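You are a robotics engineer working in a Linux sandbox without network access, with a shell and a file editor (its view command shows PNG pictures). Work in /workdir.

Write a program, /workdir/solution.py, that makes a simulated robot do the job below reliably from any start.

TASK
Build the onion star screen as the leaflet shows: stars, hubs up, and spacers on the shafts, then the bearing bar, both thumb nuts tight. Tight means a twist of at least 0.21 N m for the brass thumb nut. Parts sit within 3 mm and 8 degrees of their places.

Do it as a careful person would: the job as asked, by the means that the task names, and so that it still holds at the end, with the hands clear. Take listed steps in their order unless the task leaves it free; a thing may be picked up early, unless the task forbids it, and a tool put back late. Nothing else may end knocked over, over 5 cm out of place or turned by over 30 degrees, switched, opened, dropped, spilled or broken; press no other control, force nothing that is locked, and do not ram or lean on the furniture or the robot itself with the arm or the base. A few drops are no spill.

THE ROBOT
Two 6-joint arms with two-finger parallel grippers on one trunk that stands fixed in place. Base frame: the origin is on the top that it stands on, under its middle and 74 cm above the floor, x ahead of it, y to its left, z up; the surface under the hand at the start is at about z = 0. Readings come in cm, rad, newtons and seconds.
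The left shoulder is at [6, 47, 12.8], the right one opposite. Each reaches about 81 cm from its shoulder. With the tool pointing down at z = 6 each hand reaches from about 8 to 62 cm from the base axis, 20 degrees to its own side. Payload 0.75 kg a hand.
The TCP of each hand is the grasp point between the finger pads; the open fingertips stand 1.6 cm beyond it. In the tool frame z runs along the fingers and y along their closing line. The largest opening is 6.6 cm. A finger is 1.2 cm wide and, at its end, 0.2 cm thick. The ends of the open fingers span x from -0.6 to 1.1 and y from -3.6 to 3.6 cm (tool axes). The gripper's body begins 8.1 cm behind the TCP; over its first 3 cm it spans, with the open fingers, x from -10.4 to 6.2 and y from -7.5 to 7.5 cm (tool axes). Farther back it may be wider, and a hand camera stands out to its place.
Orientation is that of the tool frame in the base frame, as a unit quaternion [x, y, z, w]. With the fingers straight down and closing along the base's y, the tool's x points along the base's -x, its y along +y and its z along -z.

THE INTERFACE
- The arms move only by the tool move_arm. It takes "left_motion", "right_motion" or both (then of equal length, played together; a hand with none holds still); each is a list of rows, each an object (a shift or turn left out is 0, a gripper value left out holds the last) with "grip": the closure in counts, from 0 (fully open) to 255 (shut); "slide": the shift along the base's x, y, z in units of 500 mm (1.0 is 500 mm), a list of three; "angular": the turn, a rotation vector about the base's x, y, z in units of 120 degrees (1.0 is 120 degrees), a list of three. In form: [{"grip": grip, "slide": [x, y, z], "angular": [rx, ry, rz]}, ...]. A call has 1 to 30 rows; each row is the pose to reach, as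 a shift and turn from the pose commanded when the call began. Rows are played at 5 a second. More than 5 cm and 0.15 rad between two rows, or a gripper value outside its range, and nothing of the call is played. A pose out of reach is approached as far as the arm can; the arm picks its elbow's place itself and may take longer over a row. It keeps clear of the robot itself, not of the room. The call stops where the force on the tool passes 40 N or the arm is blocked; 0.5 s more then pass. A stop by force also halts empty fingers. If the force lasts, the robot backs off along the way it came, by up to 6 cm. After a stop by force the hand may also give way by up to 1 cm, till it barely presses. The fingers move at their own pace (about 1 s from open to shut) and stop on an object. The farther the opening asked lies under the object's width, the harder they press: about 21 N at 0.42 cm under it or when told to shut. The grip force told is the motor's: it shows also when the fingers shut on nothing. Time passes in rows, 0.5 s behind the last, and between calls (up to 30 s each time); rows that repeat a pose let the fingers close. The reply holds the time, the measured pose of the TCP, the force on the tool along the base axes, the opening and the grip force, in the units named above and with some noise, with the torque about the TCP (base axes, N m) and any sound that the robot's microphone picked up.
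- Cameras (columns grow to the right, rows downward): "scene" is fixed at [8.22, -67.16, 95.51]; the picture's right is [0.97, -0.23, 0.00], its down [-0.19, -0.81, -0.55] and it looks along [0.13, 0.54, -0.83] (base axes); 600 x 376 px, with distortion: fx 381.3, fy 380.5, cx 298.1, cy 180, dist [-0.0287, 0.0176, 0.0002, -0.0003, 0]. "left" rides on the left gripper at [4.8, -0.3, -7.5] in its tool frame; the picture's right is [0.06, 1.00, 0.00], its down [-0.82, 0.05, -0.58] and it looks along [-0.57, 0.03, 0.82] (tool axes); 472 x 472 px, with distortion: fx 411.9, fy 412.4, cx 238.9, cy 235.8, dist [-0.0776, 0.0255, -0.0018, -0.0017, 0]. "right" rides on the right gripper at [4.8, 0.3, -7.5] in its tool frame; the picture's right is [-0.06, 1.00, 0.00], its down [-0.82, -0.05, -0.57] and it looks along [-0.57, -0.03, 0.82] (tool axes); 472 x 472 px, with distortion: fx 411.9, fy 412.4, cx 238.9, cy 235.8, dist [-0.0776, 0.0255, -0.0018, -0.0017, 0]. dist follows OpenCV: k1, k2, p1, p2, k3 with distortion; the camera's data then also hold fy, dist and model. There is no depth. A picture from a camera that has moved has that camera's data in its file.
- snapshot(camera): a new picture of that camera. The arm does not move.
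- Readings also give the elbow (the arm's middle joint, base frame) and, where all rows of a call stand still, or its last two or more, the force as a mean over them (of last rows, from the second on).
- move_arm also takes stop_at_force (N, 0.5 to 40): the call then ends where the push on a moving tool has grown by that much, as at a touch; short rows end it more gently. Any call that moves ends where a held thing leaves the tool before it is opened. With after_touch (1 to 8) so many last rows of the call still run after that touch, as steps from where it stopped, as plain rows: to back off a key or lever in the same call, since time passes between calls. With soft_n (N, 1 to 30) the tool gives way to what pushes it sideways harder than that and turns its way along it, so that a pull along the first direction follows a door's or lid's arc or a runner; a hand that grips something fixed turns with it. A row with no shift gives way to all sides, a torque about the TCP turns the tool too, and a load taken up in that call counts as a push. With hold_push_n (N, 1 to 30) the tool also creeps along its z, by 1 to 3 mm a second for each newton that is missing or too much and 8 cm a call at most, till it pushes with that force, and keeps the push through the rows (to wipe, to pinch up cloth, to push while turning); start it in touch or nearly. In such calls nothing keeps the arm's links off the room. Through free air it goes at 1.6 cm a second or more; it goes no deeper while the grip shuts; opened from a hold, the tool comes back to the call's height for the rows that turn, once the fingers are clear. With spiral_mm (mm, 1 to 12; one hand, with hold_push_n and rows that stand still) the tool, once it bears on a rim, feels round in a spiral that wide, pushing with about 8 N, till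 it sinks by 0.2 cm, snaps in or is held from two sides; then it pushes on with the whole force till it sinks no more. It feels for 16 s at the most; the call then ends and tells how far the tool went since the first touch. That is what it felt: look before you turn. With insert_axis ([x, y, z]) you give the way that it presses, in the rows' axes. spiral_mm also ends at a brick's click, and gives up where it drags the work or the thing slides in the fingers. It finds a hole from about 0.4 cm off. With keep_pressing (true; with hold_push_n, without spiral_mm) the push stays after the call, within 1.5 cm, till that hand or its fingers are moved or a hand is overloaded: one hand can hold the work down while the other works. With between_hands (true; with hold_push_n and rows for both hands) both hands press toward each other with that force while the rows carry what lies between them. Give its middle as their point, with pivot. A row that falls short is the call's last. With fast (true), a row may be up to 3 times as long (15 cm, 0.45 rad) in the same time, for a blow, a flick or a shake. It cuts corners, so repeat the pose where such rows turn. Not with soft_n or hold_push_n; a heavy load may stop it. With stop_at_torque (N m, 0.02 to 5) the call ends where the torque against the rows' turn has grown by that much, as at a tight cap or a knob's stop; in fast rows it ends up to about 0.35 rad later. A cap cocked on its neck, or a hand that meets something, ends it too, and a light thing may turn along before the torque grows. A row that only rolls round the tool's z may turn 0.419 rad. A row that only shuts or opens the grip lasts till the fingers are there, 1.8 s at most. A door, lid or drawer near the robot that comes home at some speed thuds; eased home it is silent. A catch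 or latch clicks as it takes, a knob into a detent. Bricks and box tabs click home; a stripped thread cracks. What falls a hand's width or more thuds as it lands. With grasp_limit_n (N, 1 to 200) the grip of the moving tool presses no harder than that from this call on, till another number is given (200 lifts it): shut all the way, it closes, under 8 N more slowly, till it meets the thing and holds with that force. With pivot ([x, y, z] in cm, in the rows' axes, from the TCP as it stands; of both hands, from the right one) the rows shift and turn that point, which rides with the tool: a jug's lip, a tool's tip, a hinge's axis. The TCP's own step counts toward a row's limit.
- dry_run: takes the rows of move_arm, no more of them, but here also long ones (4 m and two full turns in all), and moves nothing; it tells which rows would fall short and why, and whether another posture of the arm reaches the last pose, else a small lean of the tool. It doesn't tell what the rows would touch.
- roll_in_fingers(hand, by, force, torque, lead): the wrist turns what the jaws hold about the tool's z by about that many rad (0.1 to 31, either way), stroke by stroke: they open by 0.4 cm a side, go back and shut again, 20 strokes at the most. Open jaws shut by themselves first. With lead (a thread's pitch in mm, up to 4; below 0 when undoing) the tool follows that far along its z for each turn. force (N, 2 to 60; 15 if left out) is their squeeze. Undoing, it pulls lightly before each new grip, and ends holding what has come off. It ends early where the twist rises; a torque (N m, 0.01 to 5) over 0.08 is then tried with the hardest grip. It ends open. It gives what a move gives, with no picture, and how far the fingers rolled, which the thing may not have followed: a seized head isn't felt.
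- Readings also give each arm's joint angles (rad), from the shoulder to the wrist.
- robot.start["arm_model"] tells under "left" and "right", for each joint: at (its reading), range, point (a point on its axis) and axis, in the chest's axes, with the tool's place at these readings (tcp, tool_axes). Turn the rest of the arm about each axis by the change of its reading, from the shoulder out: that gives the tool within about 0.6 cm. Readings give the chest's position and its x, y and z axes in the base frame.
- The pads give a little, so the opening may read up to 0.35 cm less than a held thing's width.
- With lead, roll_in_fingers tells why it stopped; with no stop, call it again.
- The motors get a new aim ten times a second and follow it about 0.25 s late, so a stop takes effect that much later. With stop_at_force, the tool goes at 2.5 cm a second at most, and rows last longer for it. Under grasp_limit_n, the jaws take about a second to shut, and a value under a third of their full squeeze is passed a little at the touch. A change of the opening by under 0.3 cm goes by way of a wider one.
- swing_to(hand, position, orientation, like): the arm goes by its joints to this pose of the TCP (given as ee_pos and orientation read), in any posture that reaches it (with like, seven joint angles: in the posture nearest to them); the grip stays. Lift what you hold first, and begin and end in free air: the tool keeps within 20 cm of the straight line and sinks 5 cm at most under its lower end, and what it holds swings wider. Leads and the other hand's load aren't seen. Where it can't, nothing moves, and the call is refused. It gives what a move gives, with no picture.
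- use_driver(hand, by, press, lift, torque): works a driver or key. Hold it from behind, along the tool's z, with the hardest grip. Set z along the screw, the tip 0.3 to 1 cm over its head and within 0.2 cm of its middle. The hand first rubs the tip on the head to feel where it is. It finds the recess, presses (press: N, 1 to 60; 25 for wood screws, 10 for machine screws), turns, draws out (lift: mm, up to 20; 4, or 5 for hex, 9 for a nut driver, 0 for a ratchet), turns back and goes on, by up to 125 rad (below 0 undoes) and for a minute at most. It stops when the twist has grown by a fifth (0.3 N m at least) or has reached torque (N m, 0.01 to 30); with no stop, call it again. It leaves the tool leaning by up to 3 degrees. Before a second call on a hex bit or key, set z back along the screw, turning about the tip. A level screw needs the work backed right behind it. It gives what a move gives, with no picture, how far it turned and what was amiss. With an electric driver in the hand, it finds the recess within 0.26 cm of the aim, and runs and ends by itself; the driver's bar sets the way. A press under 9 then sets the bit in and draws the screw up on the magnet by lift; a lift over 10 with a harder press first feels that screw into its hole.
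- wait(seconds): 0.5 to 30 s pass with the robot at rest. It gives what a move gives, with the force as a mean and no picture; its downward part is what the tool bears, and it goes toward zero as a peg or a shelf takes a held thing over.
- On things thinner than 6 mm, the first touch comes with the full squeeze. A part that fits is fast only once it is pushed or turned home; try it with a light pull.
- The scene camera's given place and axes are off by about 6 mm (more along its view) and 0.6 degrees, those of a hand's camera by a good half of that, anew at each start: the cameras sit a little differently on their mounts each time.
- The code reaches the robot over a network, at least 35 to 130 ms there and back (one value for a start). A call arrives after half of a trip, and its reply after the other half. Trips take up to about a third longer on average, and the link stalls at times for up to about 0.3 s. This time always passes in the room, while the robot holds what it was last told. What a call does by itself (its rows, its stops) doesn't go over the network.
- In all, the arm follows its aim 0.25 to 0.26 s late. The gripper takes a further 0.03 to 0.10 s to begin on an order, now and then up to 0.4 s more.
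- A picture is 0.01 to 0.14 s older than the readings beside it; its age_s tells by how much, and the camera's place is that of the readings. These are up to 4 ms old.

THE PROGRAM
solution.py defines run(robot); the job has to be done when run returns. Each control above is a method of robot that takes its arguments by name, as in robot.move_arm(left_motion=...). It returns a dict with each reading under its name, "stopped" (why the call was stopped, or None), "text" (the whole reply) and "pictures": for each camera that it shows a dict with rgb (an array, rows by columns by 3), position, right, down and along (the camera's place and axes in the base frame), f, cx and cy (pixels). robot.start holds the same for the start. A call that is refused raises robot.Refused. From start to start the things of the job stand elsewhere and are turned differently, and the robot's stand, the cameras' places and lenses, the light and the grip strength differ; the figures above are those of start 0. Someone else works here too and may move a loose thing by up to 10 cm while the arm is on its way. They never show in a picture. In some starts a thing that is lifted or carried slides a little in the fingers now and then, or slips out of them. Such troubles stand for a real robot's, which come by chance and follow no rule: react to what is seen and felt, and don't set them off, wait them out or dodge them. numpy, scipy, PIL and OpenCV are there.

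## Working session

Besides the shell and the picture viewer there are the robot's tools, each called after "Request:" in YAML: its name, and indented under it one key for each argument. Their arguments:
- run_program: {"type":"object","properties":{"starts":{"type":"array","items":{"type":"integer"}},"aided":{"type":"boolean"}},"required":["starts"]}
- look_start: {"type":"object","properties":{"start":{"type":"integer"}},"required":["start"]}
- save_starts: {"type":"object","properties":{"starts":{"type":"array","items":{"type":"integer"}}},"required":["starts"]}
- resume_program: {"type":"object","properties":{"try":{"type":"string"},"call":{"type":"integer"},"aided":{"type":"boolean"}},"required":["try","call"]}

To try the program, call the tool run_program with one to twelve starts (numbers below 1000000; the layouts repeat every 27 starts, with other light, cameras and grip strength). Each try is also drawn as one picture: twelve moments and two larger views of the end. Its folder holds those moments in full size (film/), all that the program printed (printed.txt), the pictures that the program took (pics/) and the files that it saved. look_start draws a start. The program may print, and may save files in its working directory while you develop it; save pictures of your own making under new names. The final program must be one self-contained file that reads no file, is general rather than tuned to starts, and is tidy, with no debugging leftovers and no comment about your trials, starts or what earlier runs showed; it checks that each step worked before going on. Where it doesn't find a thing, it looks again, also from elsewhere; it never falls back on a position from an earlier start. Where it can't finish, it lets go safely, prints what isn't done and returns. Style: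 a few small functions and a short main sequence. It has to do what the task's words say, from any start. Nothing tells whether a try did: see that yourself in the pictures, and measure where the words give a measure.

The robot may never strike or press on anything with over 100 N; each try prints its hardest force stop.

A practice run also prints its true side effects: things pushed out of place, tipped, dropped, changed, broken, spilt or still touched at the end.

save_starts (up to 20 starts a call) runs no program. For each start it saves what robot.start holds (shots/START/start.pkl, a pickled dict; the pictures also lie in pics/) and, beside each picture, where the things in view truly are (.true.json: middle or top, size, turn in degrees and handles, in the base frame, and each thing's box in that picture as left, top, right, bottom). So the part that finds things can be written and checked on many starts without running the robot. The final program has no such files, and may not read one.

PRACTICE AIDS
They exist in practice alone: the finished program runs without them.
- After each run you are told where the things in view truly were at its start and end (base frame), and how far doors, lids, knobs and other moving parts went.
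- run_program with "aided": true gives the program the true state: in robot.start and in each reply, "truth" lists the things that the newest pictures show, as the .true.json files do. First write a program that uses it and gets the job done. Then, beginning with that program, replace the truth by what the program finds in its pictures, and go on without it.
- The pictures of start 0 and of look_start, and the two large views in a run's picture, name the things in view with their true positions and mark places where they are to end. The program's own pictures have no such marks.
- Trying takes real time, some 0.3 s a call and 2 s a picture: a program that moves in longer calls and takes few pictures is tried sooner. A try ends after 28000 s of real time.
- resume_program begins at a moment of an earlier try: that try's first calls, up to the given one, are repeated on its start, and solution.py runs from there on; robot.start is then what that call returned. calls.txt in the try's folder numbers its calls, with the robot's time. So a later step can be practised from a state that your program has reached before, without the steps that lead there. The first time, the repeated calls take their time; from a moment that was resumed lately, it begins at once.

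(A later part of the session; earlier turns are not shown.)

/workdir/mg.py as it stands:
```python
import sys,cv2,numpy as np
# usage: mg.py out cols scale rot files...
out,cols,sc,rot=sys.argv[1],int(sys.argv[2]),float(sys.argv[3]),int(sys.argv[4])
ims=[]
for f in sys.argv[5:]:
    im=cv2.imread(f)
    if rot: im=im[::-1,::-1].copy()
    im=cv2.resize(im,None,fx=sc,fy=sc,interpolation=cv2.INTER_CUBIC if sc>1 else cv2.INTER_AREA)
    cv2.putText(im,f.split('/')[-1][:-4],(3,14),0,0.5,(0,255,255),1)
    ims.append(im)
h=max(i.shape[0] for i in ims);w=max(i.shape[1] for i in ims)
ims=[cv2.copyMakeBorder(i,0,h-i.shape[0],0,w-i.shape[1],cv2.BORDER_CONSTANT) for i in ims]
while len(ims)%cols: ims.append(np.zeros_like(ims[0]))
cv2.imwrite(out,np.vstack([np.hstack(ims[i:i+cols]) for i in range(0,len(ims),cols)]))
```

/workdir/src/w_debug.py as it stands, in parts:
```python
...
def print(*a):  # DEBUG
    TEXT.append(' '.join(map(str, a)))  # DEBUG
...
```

```bash
cd /workdir && python mg.py view/a.png 3 0.9 0 runs/039_start*/film/11_*.png; for s in 89 93 94 95; do ls runs/039_start$s/pics/*.png | xargs -n1 basename | sed 's/.png//; s/_left/L/; s/_right/R/; s/_scene/S/' | tail -n +34 | tr '\n' ' '; echo; done; sed -n 1412,1490p solution.py; ls *.py src extra 2>/dev/null
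```

```text
083R 087R 092R 095R 098R 113R 116R 120R 125R 127R 129R 140R 143L 148L 153L 156L 158L 169L 173R 177R 182R 184R 187R 198R 202L 207L 212L 214L 216L 228L 231R 236R 241R 243R 245R 258R 263L 267L 272L 274L 281L 293L 297R 301R 305R 307R 309R 321R 324L 329L 333L 335L 339L 349L 352R 356R 361R 363R 365R 374R 377L 382L 384L 386L 388L 390L 392L 394L 399L 404L 406L 409L 419L 423R 427R 431R 433R 437R 446R 449L 453L 457L 459L 462L 471L 475R 479R 483R 485R 487R 496R 498R 502R 507R 509R 511R 519R 524L 528L 533L 535L 544L 553L 556R 560R 564R 566R 568R 581R 584R 591R 597R 603R 610R 616R 622R 630R 636R 642R 648R 657R 662R 673R 677L 681L 685L 688L 690L 704L 707L 716L 725L 731L 739L 745L 752L 759L 766L 774L 780L 786L 
083L 088L 092L 095L 098L 113L 117R 121R 126R 128R 130R 142R 145L 150L 154L 157L 159L 171L 175L 179L 183L 187L 189L 199L 201L 205L 210L 212L 214L 224L 226L 231L 235L 237L 240L 252L 254L 259L 263L 265L 268L 284L 289R 293R 300R 303R 305R 307R 309R 313R 317R 320R 323R 332R 336L 340L 344L 346L 349L 359L 362R 366R 371R 373R 375R 386R 390L 394L 398L 400L 402L 412L 416R 420R 424R 427R 429R 438R 441L 445L 450L 452L 457L 466L 470R 474R 480R 482R 485R 494R 497L 501L 506L 508L 510L 518L 520L 524L 528L 530L 536L 544L 547R 551R 555R 557R 560R 573R 576R 582R 589R 598R 604R 610R 617R 623R 629R 635R 642R 650R 655R 666R 671L 675L 679L 681L 683L 697L 700L 706L 713L 719L 725L 732L 739L 745L 751L 757L 763L 
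084R 088R 093R 095R 098R 111R 113R 118R 122R 125R 128R 141R 145L 149L 154L 156L 161L 173L 177R 181R 185R 188R 190R 200R 204L 209L 213L 215L 219L 233L 236L 240L 244L 246L 249L 261L 266R 270R 275R 278R 280R 289R 292R 297R 302R 305R 307R 320R 323L 328L 332L 334L 337L 350L 353R 357R 363R 365R 367R 378R 382L 386L 390L 392L 394L 403L 407R 411R 415R 418R 421R 431R 434L 438L 444L 446L 450L 462L 465R 469R 474R 476R 478R 487R 490L 494L 499L 501L 505L 516L 518L 522L 527L 529L 534L 536L 538L 546L 549R 555R 559R 561R 564R 576R 579R 586R 593R 599R 605R 612R 619R 625R 633R 639R 645R 652R 656R 668R 672L 676L 680L 687L 689L 694L 698L 700L 702L 714L 717L 725L 732L 738L 744L 750L 757L 764L 770L 776L 783L 791L 797L 805L 
083R 088R 092R 095R 097R 111R 113R 119R 123R 126R 132R 143R 148L 153L 158L 163L 165L 177L 181R 185R 189R 193R 196R 207R 211L 216L 220L 222L 226L 237L 240L 244L 249L 251L 255L 266L 270R 274R 278R 280R 283R 297R 299R 303R 308R 310R 313R 323R 326L 330L 334L 336L 341L 350L 354R 358R 362R 364R 366R 375R 377R 381R 386R 388R 394R 404R 406R 410R 414R 416R 424R 432R 434R 438R 443R 445R 447R 455R 457R 461R 465R 467R 473R 481R 484L 488L 492L 495L 499L 507L 509L 513L 518L 520L 532L 540L 543R 549R 554R 556R 558R 570R 573R 581R 587R 593R 599R 609R 617R 623R 630R 637R 644R 651R 655R 666R 670L 676L 680L 682L 693L 707L 710L 717L 723L 732L 739L 745L 751L 758L 764L 771L 778L 
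def roll(arm, angle, step, way=SLACK, **options):
    """Turn the hand clockwise about the fingertips."""
    tips = arm.aim() @ FINGERTIPS
    angles = np.linspace(0, angle, int(abs(angle) / step) + 2)[1:]
    path = [inverse(arm.shoulder, tips @ turn_z(turn) @ inv(FINGERTIPS)) for turn in angles]
    return arm.play(path, way=way, **options)


def start_on(bench, arm, seat, hold):
    """Set a nut on its stud and give it a first turn, keeping it down all the while."""
    enough, lowest = STUD_TOP - 0.22, STUD_TOP - 0.7
    _, hold = put_over(bench, arm, seat, hold, [STUD_TOP - 0.3, lowest], enough, circling(0.15))
    for wrist in np.linspace(arm.goal[5], 2.5, 5):
        roll(arm, wrist - arm.goal[5], 0.14, way=arm.way, stop_at_torque=SEATED)
        catch_up(arm, lowest + hold[2, 3])
    if height_of(arm, hold) > enough:
        raise Trouble("the thumb nut doesn't stay on its stud")
    let_go(arm, NUT.width, HOVER)


def sight_nut(arm, seat, heights):
    """The pose of the nut on a stud, looked for at some heights above its seat, or None."""
    view = arm.look()
    fits = [fit_part(view, NUT, raised(seat.pose, height), [0.15, 0.15, 0.3, 0.02, 0.02, 0.3]) for height in heights]
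    fit = max(fits, key=lambda fit: fit.support)
    return fit.pose if fit.support > 0.55 and norm((fit.pose - seat.pose)[:2, 3]) < 0.5 else None


def stroke(arm, seat, height, wrist, angle, torque):
    """Grip the nut anew, with the wrist rolled back, and turn it by up to the angle.
    Gives how high the nut stood above its seat, and whether the twist rose to the torque."""
    arm.grip(NUT.width + 1.6, way=SLACK)
    roll(arm, wrist - arm.goal[5], 0.4, fast=True)
    pose = sight_nut(arm, seat, [height])
    if pose is None:
        raise Trouble("the thumb nut doesn't show on its stud")
    arm.settle(shift(*pose[:3, 3]) @ hold_of(yaw_of(arm.aim()), 0, KNURL_GRIP), 0.15)
    arm.grip(0, way=SLACK)
    if not holds(arm, NUT.width):
        raise Trouble("the fingers miss the thumb nut")
    free = roll(arm, angle, 0.14 if angle > 1 else 0.06, stop_at_torque=torque)
    return pose[2, 3] - seat.pose[2, 3], not free and holds(arm, NUT.width) and "torque" in (arm.reply["stopped"] or "")


def tighten(arm, seat, height):
    """Run a nut down its stud, then turn it until it has withstood the full torque twice running."""
    for _ in range(16):
        height, resists = stroke(arm, seat, height, -2.0, 4.0, SEATED)
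        if resists and height < 0.25 or height < -0.1:
            break
    firm = 0
    for count in range(16):
        wrist = arm.goal[5] - 0.05 if firm else 0.3 * (count % 3) - 0.5
        height, resists = stroke(arm, seat, height, wrist, 0.35, TIGHT)
        firm = firm + 1 if resists else 0
        if firm == 2 and height < 0.25:
            return
    raise Trouble("the thumb nut doesn't get tight")


def screw_down(bench, arm, seat):
    """Tighten the nut on a stud. False if there is none."""
    hold = hold_of(0, 0, KNURL_GRIP)
    park(bench, but=arm)
    travel(bench, arm, [raised(placing(arm, bench.relief(), seat, hold)[1] @ hold, HOVER + 0.3)])
    pose = sight_nut(arm, seat, (0.0, 0.7, 1.2))
    if pose is not None:
        try:
            tighten(arm, seat, pose[2, 3] - seat.pose[2, 3])
        finally:
            let_go(arm, NUT.width, HOVER + 0.3)
    return pose is not None


# ---------------------------------------------------------------- the job

EVEN_LAYER = ((SPACER, SHAFTS[1]), (ORANGE_STAR, SHAFTS[0]), (ORANGE_STAR, SHAFTS[2]))
ODD_LAYER = ((SPACER, SHAFTS[0]), (SPACER, SHAFTS[2]), (GREEN_STAR, SHAFTS[1]))

base.py
cal1.py
dev.py
ed.py
geo1.py
geo2.py
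geo3.py
geo4.py
geo5.py
geo6.py
kin.py
lib0.py
lint.py
mar.py
mg.py
mont.py
pj.py
plot.py
resume.py
sel.py
shp.py
solution.py
stats.py
sv.py
t1.py
t10.py
t11.py
t12.py
t13.py
t14.py
t15.py
t16.py
t17.py
t18.py
t19.py
t2.py
t20.py
t21.py
t22.py
t23.py
t24.py
t3.py
t4.py
t5.py
t6.py
t7.py
t8.py
t9.py
t_cal.py
vis0.py

src:
a_geo.py
b_fit.py
c_shapes.py
d_arm.py
e_find.py
f_cal.py
g_world.py
h_plan.py
i_look.py
j_carry.py
k_fit.py
l_main.py
w_debug.py
x_arm0.py
x_bar1.py
x_drop.py
x_dry.py
x_exp1.py
x_exp2.py
x_exp3.py
x_ghost.py
x_nut1.py
x_nut2.py
x_nut3.py
x_nut4.py
x_oldwork.py
x_set.py
x_slip.py
x_undo.py
```

View /workdir/view/a.png

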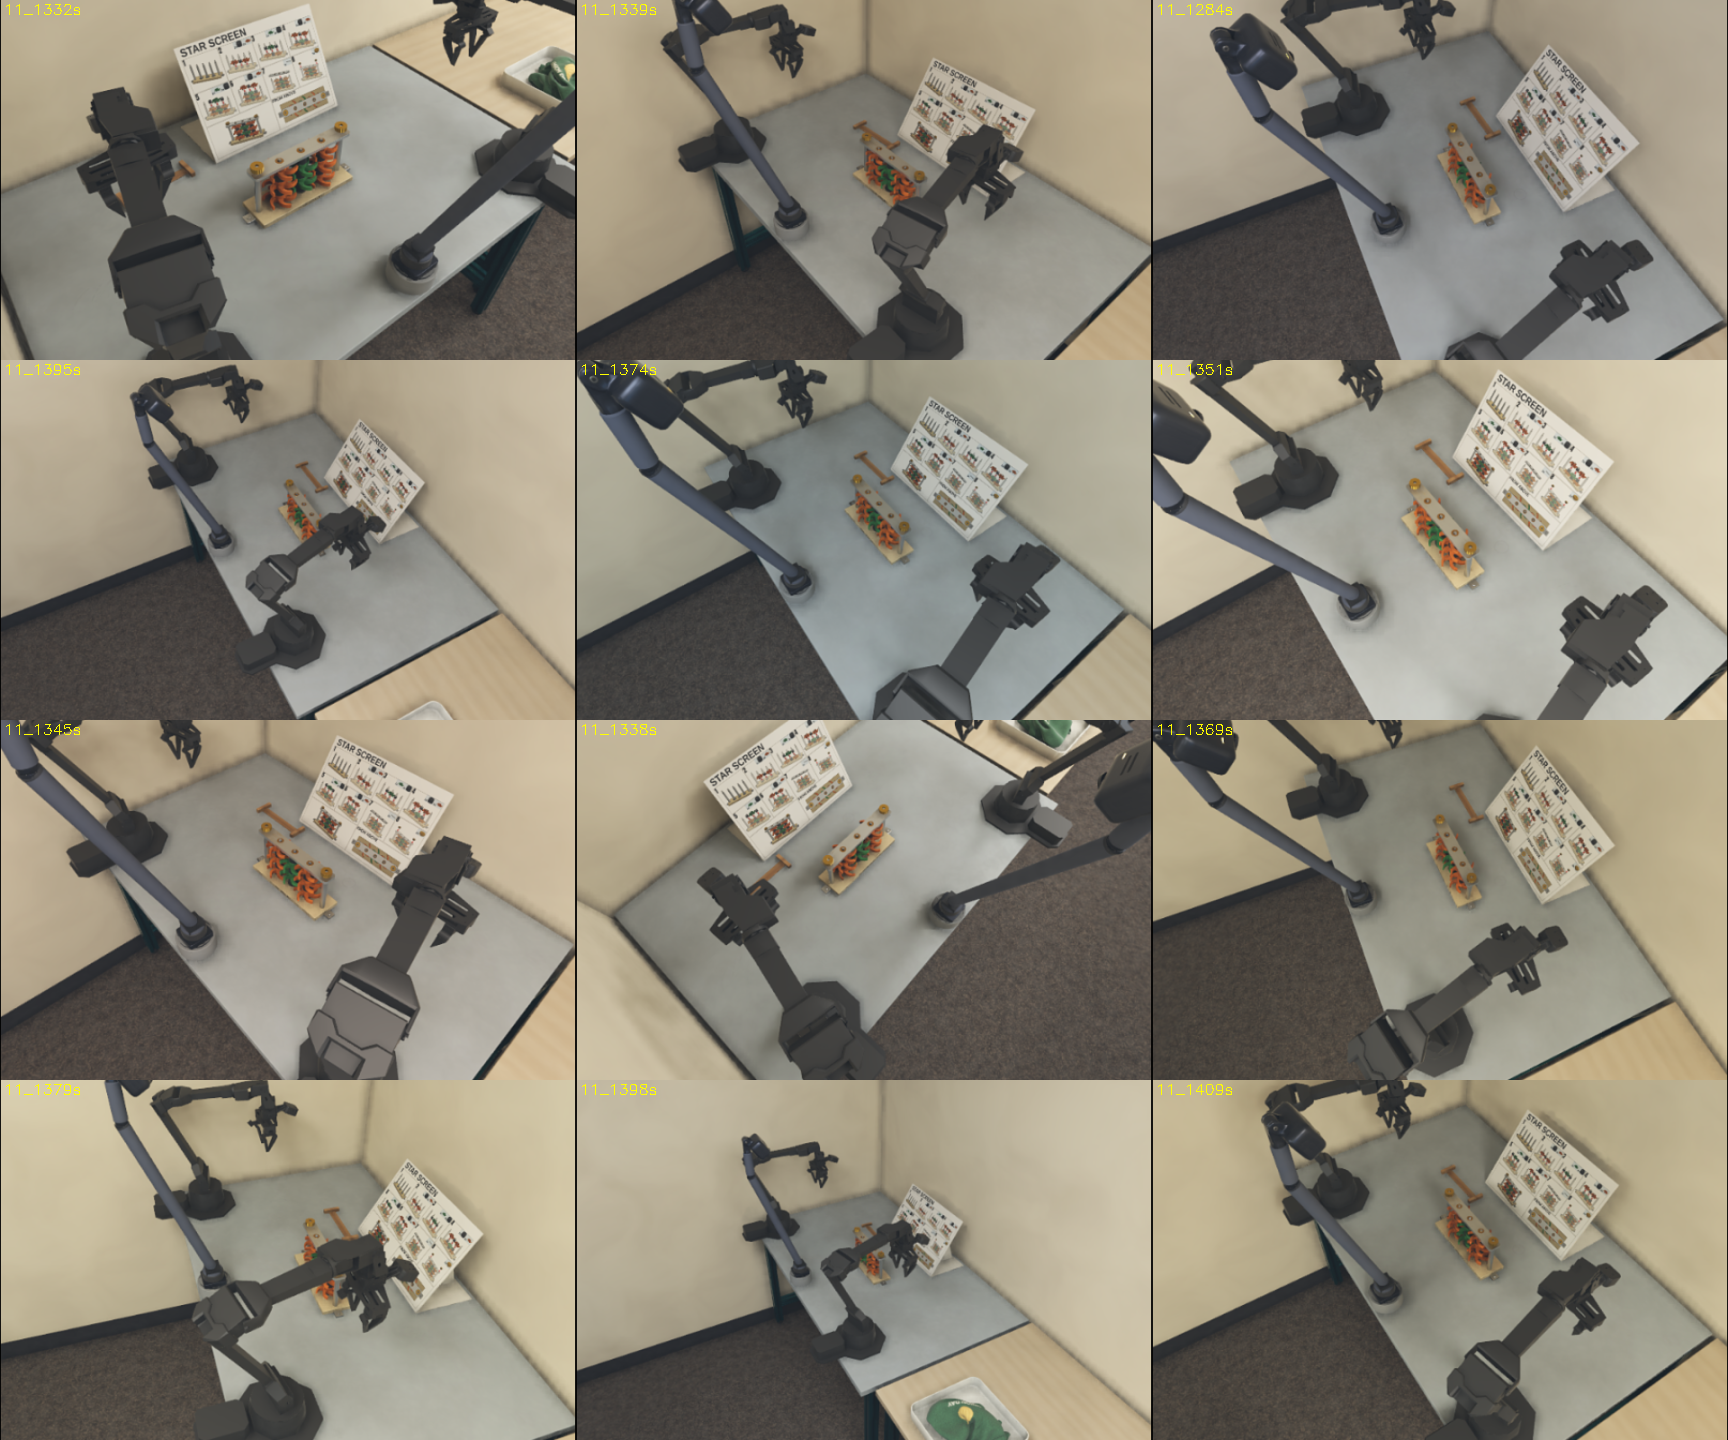

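```bash
cd /workdir && md5sum solution.py && python mg.py view/a.png 6 0.6 1 runs/039_start89/pics/{642,648}_right.png runs/039_start89/pics/786_left.png runs/039_start95/pics/{637,644}_right.png runs/039_start95/pics/778_left.png runs/039_start93/pics/{289,293,300,303,305,307,309,313,317,320,323,332}_right.png runs/039_start94/pics/{672,676,680,687,689,698}_left.png; cat src/x_undo.py
```

```text
0b53784d0e6b605b25a1e7a96e247062  solution.py
_tighten=tighten
def tighten(arm,seat,height):
    _tighten(arm,seat,height)
    def yaw():
        arm.look();return [(t['yaw'],t['centre'][2]) for t in TRUTH[0] if 'nut' in t['name'] and norm(np.array(t['centre'][:2])-seat.pose[:2,3])<1]
    arm.grip(NUT.width+1.6,way=SLACK);y0=yaw();pose=sight_nut(arm,seat,[0])
    arm.settle(shift(*pose[:3, 3]) @ hold_of(yaw_of(arm.aim()), 0, KNURL_GRIP), 0.15)
    roll(arm,-0.06,0.02);m0=arm.reply[arm.side+'_moment'][2];arm.grip(0,way=SLACK);out=[]
    for k in range(24):
        roll(arm,-0.015,0.02);out.append('%.2f'%(arm.reply[arm.side+'_moment'][2]-m0)+(str([y for y,_ in yaw()]) if k%3==2 else ''))
    print('UNDO',y0,m0,' '.join(out))
    _tighten(arm,seat,0.0);print('UNDO retightened',yaw())
```

View /workdir/view/a.png

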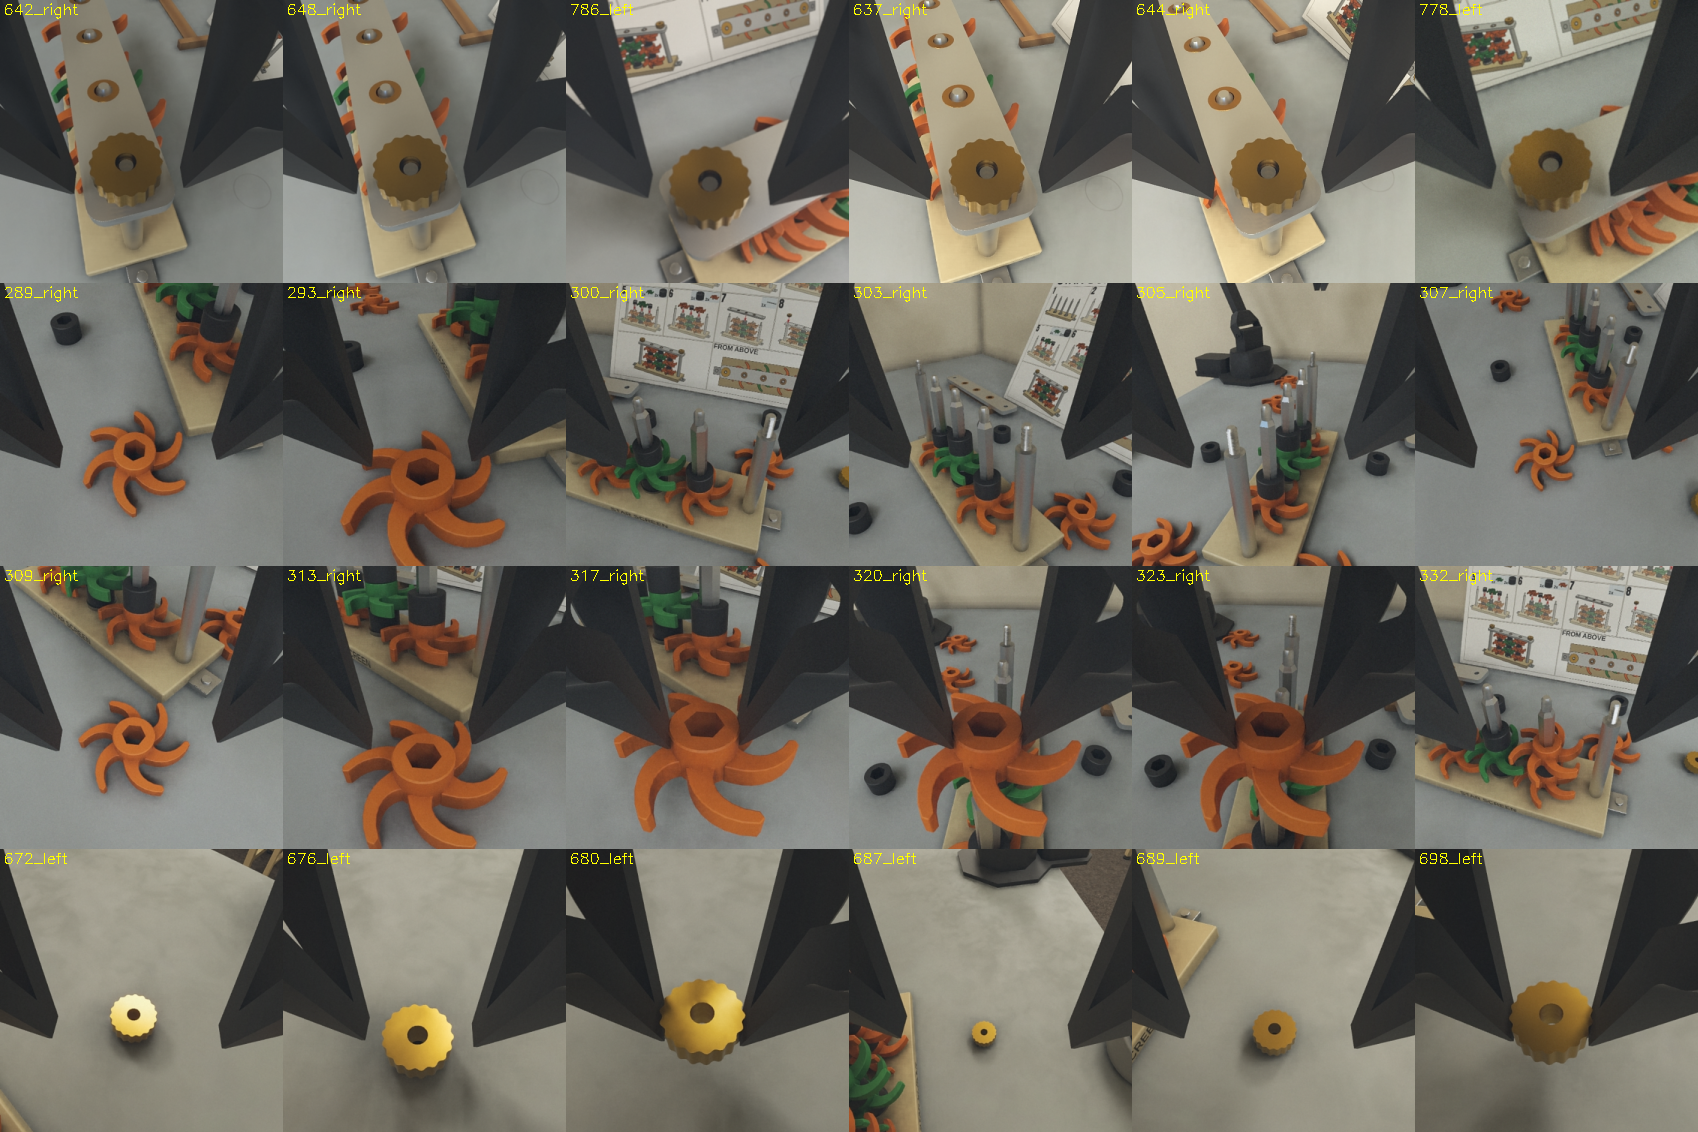

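```bash
cd /workdir && md5sum solution.py runs/038_start74/solution.py runs/039_start97/solution.py && grep -l "UNDO" runs/*/printed.txt && grep -h "UNDO" runs/*/printed.txt | cut -c1-330 && python - <<'E'
import ast,glob,difflib
def parts(f):
    src=open(f).read();out={}
    for n in ast.parse(src).body:
        if isinstance(n,ast.FunctionDef) and n.name in('roll','stroke','tighten') and n.name not in out: out[n.name]=ast.unparse(n)
        if isinstance(n,ast.Assign) and 'TIGHT' in ast.unparse(n.targets[0]): out['const']=ast.unparse(n)
    return out
f=[p for p in sorted(glob.glob('runs/*/printed.txt')) if 'UNDO' in open(p).read()][-1].replace('printed.txt','solution.py')
a,b=parts(f),parts('solution.py');print(f,b['const'])
for k in b:
    d=[l for l in difflib.unified_diff(a.get(k,'').splitlines(),b[k].splitlines(),lineterm='',n=0) if l[:2] not in('--','++','@@')]
    print(k,'same' if not d else '\n'+'\n'.join(d))
E
grep -n "open(\|pickle\|truth\|imwrite\|np.load" solution.py; grep -n "print(" solution.py; grep -n "^import\|^from" solution.py; cat runs/03[89]_start*/printed.txt | sort | uniq -c
```

```text
0b53784d0e6b605b25a1e7a96e247062  solution.py
0b53784d0e6b605b25a1e7a96e247062  runs/038_start74/solution.py
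0b53784d0e6b605b25a1e7a96e247062  runs/039_start97/solution.py
1570:            print(f"Trying again: {trouble}.")
1586:        print("Not done: the frame wasn't found, so nothing is built.")
1594:        print("Not done: still to be fitted are", ", ".join(seat.kind.name for seat in seats))
7:import itertools
8:from contextlib import suppress
9:from copy import copy
10:from dataclasses import dataclass, replace
11:from functools import cache, partial
13:import cv2
14:import numpy as np
15:from numpy.linalg import inv, norm
16:from scipy import ndimage
17:from scipy.optimize import least_squares
18:from scipy.spatial.transform import Rotation
      1 Trying again: the arm was stopped on its way.
      1 Trying again: the orange star doesn't come up with the fingers.
      2 Trying again: the orange star has moved.
      2 Trying again: the orange star isn't as it was.
      5 Trying again: the spacer has moved.
      6 Trying again: the spacer isn't as it was.
      1 Trying again: the spacer sits askew in the fingers.
      2 Trying again: the thumb nut sits askew in the fingers.
```

```bash
cd /workdir && ls runs | sed 's/_.*//' | sort -u | tr '\n' ' '; echo; cat final.sh; cat src/w_debug.py; grep -n "TIGHT\b" solution.py; cat src/[a-l]_*.py | md5sum
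```

```text
003 004 005 006 007 008 009 010 011 012 013 014 015 016 017 018 019 020 021 022 023 024 025 026 027 028 029 030 031 032 033 034 035 036 037 038 039 
#!/bin/bash
cd /workdir; cat src/[a-l]_*.py | grep -v '# DEBUG$' > solution.py; python lint.py solution.py
import builtins  # DEBUG
CALLS, CHECKS, RESUME, TEXT = [0], [], [None], []  # DEBUG
TRUTH = [[]]  # DEBUG
def print(*a):  # DEBUG
    TEXT.append(' '.join(map(str, a)))  # DEBUG
class Counting:  # DEBUG
    def __init__(s, r): s.r, s.start, s.Refused = r, r.start, r.Refused  # DEBUG
    def __getattr__(s, n):  # DEBUG
        def g(**k):  # DEBUG
            reply = getattr(s.r, n)(**k); CALLS[0] += 1; TRUTH[0] = reply.get('truth', []); return reply  # DEBUG
        return g  # DEBUG
def SHOW(kind, pose):  # DEBUG
    if LOG: LOG[-1].setdefault('show', []).append((kind.name, pose))  # DEBUG
def CHECK(bench, name, **extra):  # DEBUG
    pack = lambda parts: [dict(vars(p), kind=p.kind.name) for p in parts]  # DEBUG
    CHECKS.append(pickle.loads(pickle.dumps(dict(name=name, call=CALLS[0], extra=extra, arms=[{k: v for k, v in vars(a).items() if k not in ('robot', 'reply')} for a in bench.arms], bench={k: pack(v) if k in ('loose', 'fitted') else v for k, v in vars(bench).items() if k not in ('arms', 'fixed', 'busy')}))))  # DEBUG
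    print('CHECK', len(CHECKS) - 1, name, 'call', CALLS[0])  # DEBUG
def RESTORE(robot, c=None):  # DEBUG
    c, arms = c or RESUME[0], []  # DEBUG
    for state in c['arms']: a = Arm.__new__(Arm); vars(a).update(dict(shunned=[], parted_at=None, asked=state['reading'][:3, :3]) | state, robot=robot, reply=robot.start); arms.append(a)  # DEBUG
    bench, kinds = Bench(arms, c['bench']['frame'], c['bench']['leaflet']), {k.name: k for k in KIT}  # DEBUG
    vars(bench).update({k: [Part(**dict(p, kind=kinds[p['kind']])) for p in v] if k in ('loose', 'fitted') else v for k, v in c['bench'].items()})  # DEBUG
    if vars(bench).get('rests'): bench.bar_rest = vars(bench).pop('rests')[0] @ shift(0, 8.5, 1.4)  # DEBUG
    CALLS[0] = c['call']  # DEBUG
    if 'left_ee_pos' in robot.start: [a.note(robot.start) for a in arms]  # DEBUG
    return bench  # DEBUG
work = run  # DEBUG
def run(robot):  # DEBUG
    import traceback  # DEBUG
    try:  # DEBUG
        work(Counting(robot))  # DEBUG
    except Exception:  # DEBUG
        print(traceback.format_exc())  # DEBUG
    for l in LOG: l['picture'] = {k: v for k, v in l['picture'].items() if k != 'rgb'} | {'png': cv2.imencode('.png', l['picture']['rgb'])[1]}  # DEBUG
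    pickle.dump((robot.start, LOG, CHECKS, MOVES), open('log.pkl', 'wb'))  # DEBUG
    open('log.txt', 'w').write('\n'.join(TEXT))  # DEBUG
    builtins.print('\n'.join([t[-300:] for t in TEXT if t.startswith(('Try', 'Trace', 'ALL', 'Not'))])[-900:])  # DEBUG
1339:SEATED, TIGHT = 0.15, 0.3  # N m
1465:        height, resists = stroke(arm, seat, height, wrist, 0.35, TIGHT)
18f0347e569ff5642fad34f4b9a3242b  -
```

```bash
cd /workdir && grep -l "UNDO" runs/*/log.txt; grep -h "UNDO" runs/*/log.txt | cut -c1-330; python - <<'E'
import ast,glob,difflib
def parts(f):
    src='\n'.join(l for l in open(f).read().splitlines() if not l.endswith('# DEBUG'));out={}
    for n in ast.parse(src).body:
        if isinstance(n,ast.FunctionDef) and n.name in('roll','stroke','tighten') and n.name not in out: out[n.name]=ast.unparse(n)
        if isinstance(n,ast.Assign) and 'TIGHT' in ast.unparse(n.targets[0]): out['const']=ast.unparse(n)
    return out
fs=[p for p in sorted(glob.glob('runs/*/solution.py')) if 'UNDO' in open(p).read()];print(fs)
a,b=parts(fs[-1]),parts('solution.py');print(b['const'])
for k in b:
    d=[l for l in difflib.unified_diff(a.get(k,'').splitlines(),b[k].splitlines(),lineterm='',n=0) if l[:2] not in('--','++','@@')]
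    print(k,'same' if not d else '\n'+'\n'.join(d))
E
```

```text
runs/030_start20/log.txt
UNDO [] 0.01 -0.18 -0.30 -0.35[] -0.38 -0.35 -0.32[] -0.29 -0.30 -0.30[] -0.27 -0.25 -0.23[] -0.17 -0.20 -0.20[] -0.11 -0.11 -0.17[] -0.13 -0.11 -0.11[] -0.13 -0.07 -0.08[]
UNDO retightened []
UNDO [] -0.01 -0.15 -0.26 -0.33[] -0.36 -0.34 -0.34[] -0.31 -0.30 -0.23[] -0.24 -0.24 -0.15[] -0.21 -0.16 -0.23[] -0.14 -0.15 -0.11[] -0.12 -0.10 -0.09[] -0.05 -0.08 -0.08[]
UNDO retightened []
['runs/030_start20/solution.py']
SEATED, TIGHT = (0.15, 0.3)
const same
roll 
-def roll(arm, angle, step, **options):
+def roll(arm, angle, step, way=SLACK, **options):
-    return arm.play([inverse(arm.shoulder, tips @ turn_z(turn) @ inv(FINGERTIPS)) for turn in angles], **{'way': SLACK} | options)
+    path = [inverse(arm.shoulder, tips @ turn_z(turn) @ inv(FINGERTIPS)) for turn in angles]
+    return arm.play(path, way=way, **options)
stroke same
tighten 
-        height, resists = stroke(arm, seat, height, arm.goal[5] - 0.05 if firm else 0.3 * (count % 3) - 0.5, 0.35, TIGHT)
+        wrist = arm.goal[5] - 0.05 if firm else 0.3 * (count % 3) - 0.5
+        height, resists = stroke(arm, seat, height, wrist, 0.35, TIGHT)
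```

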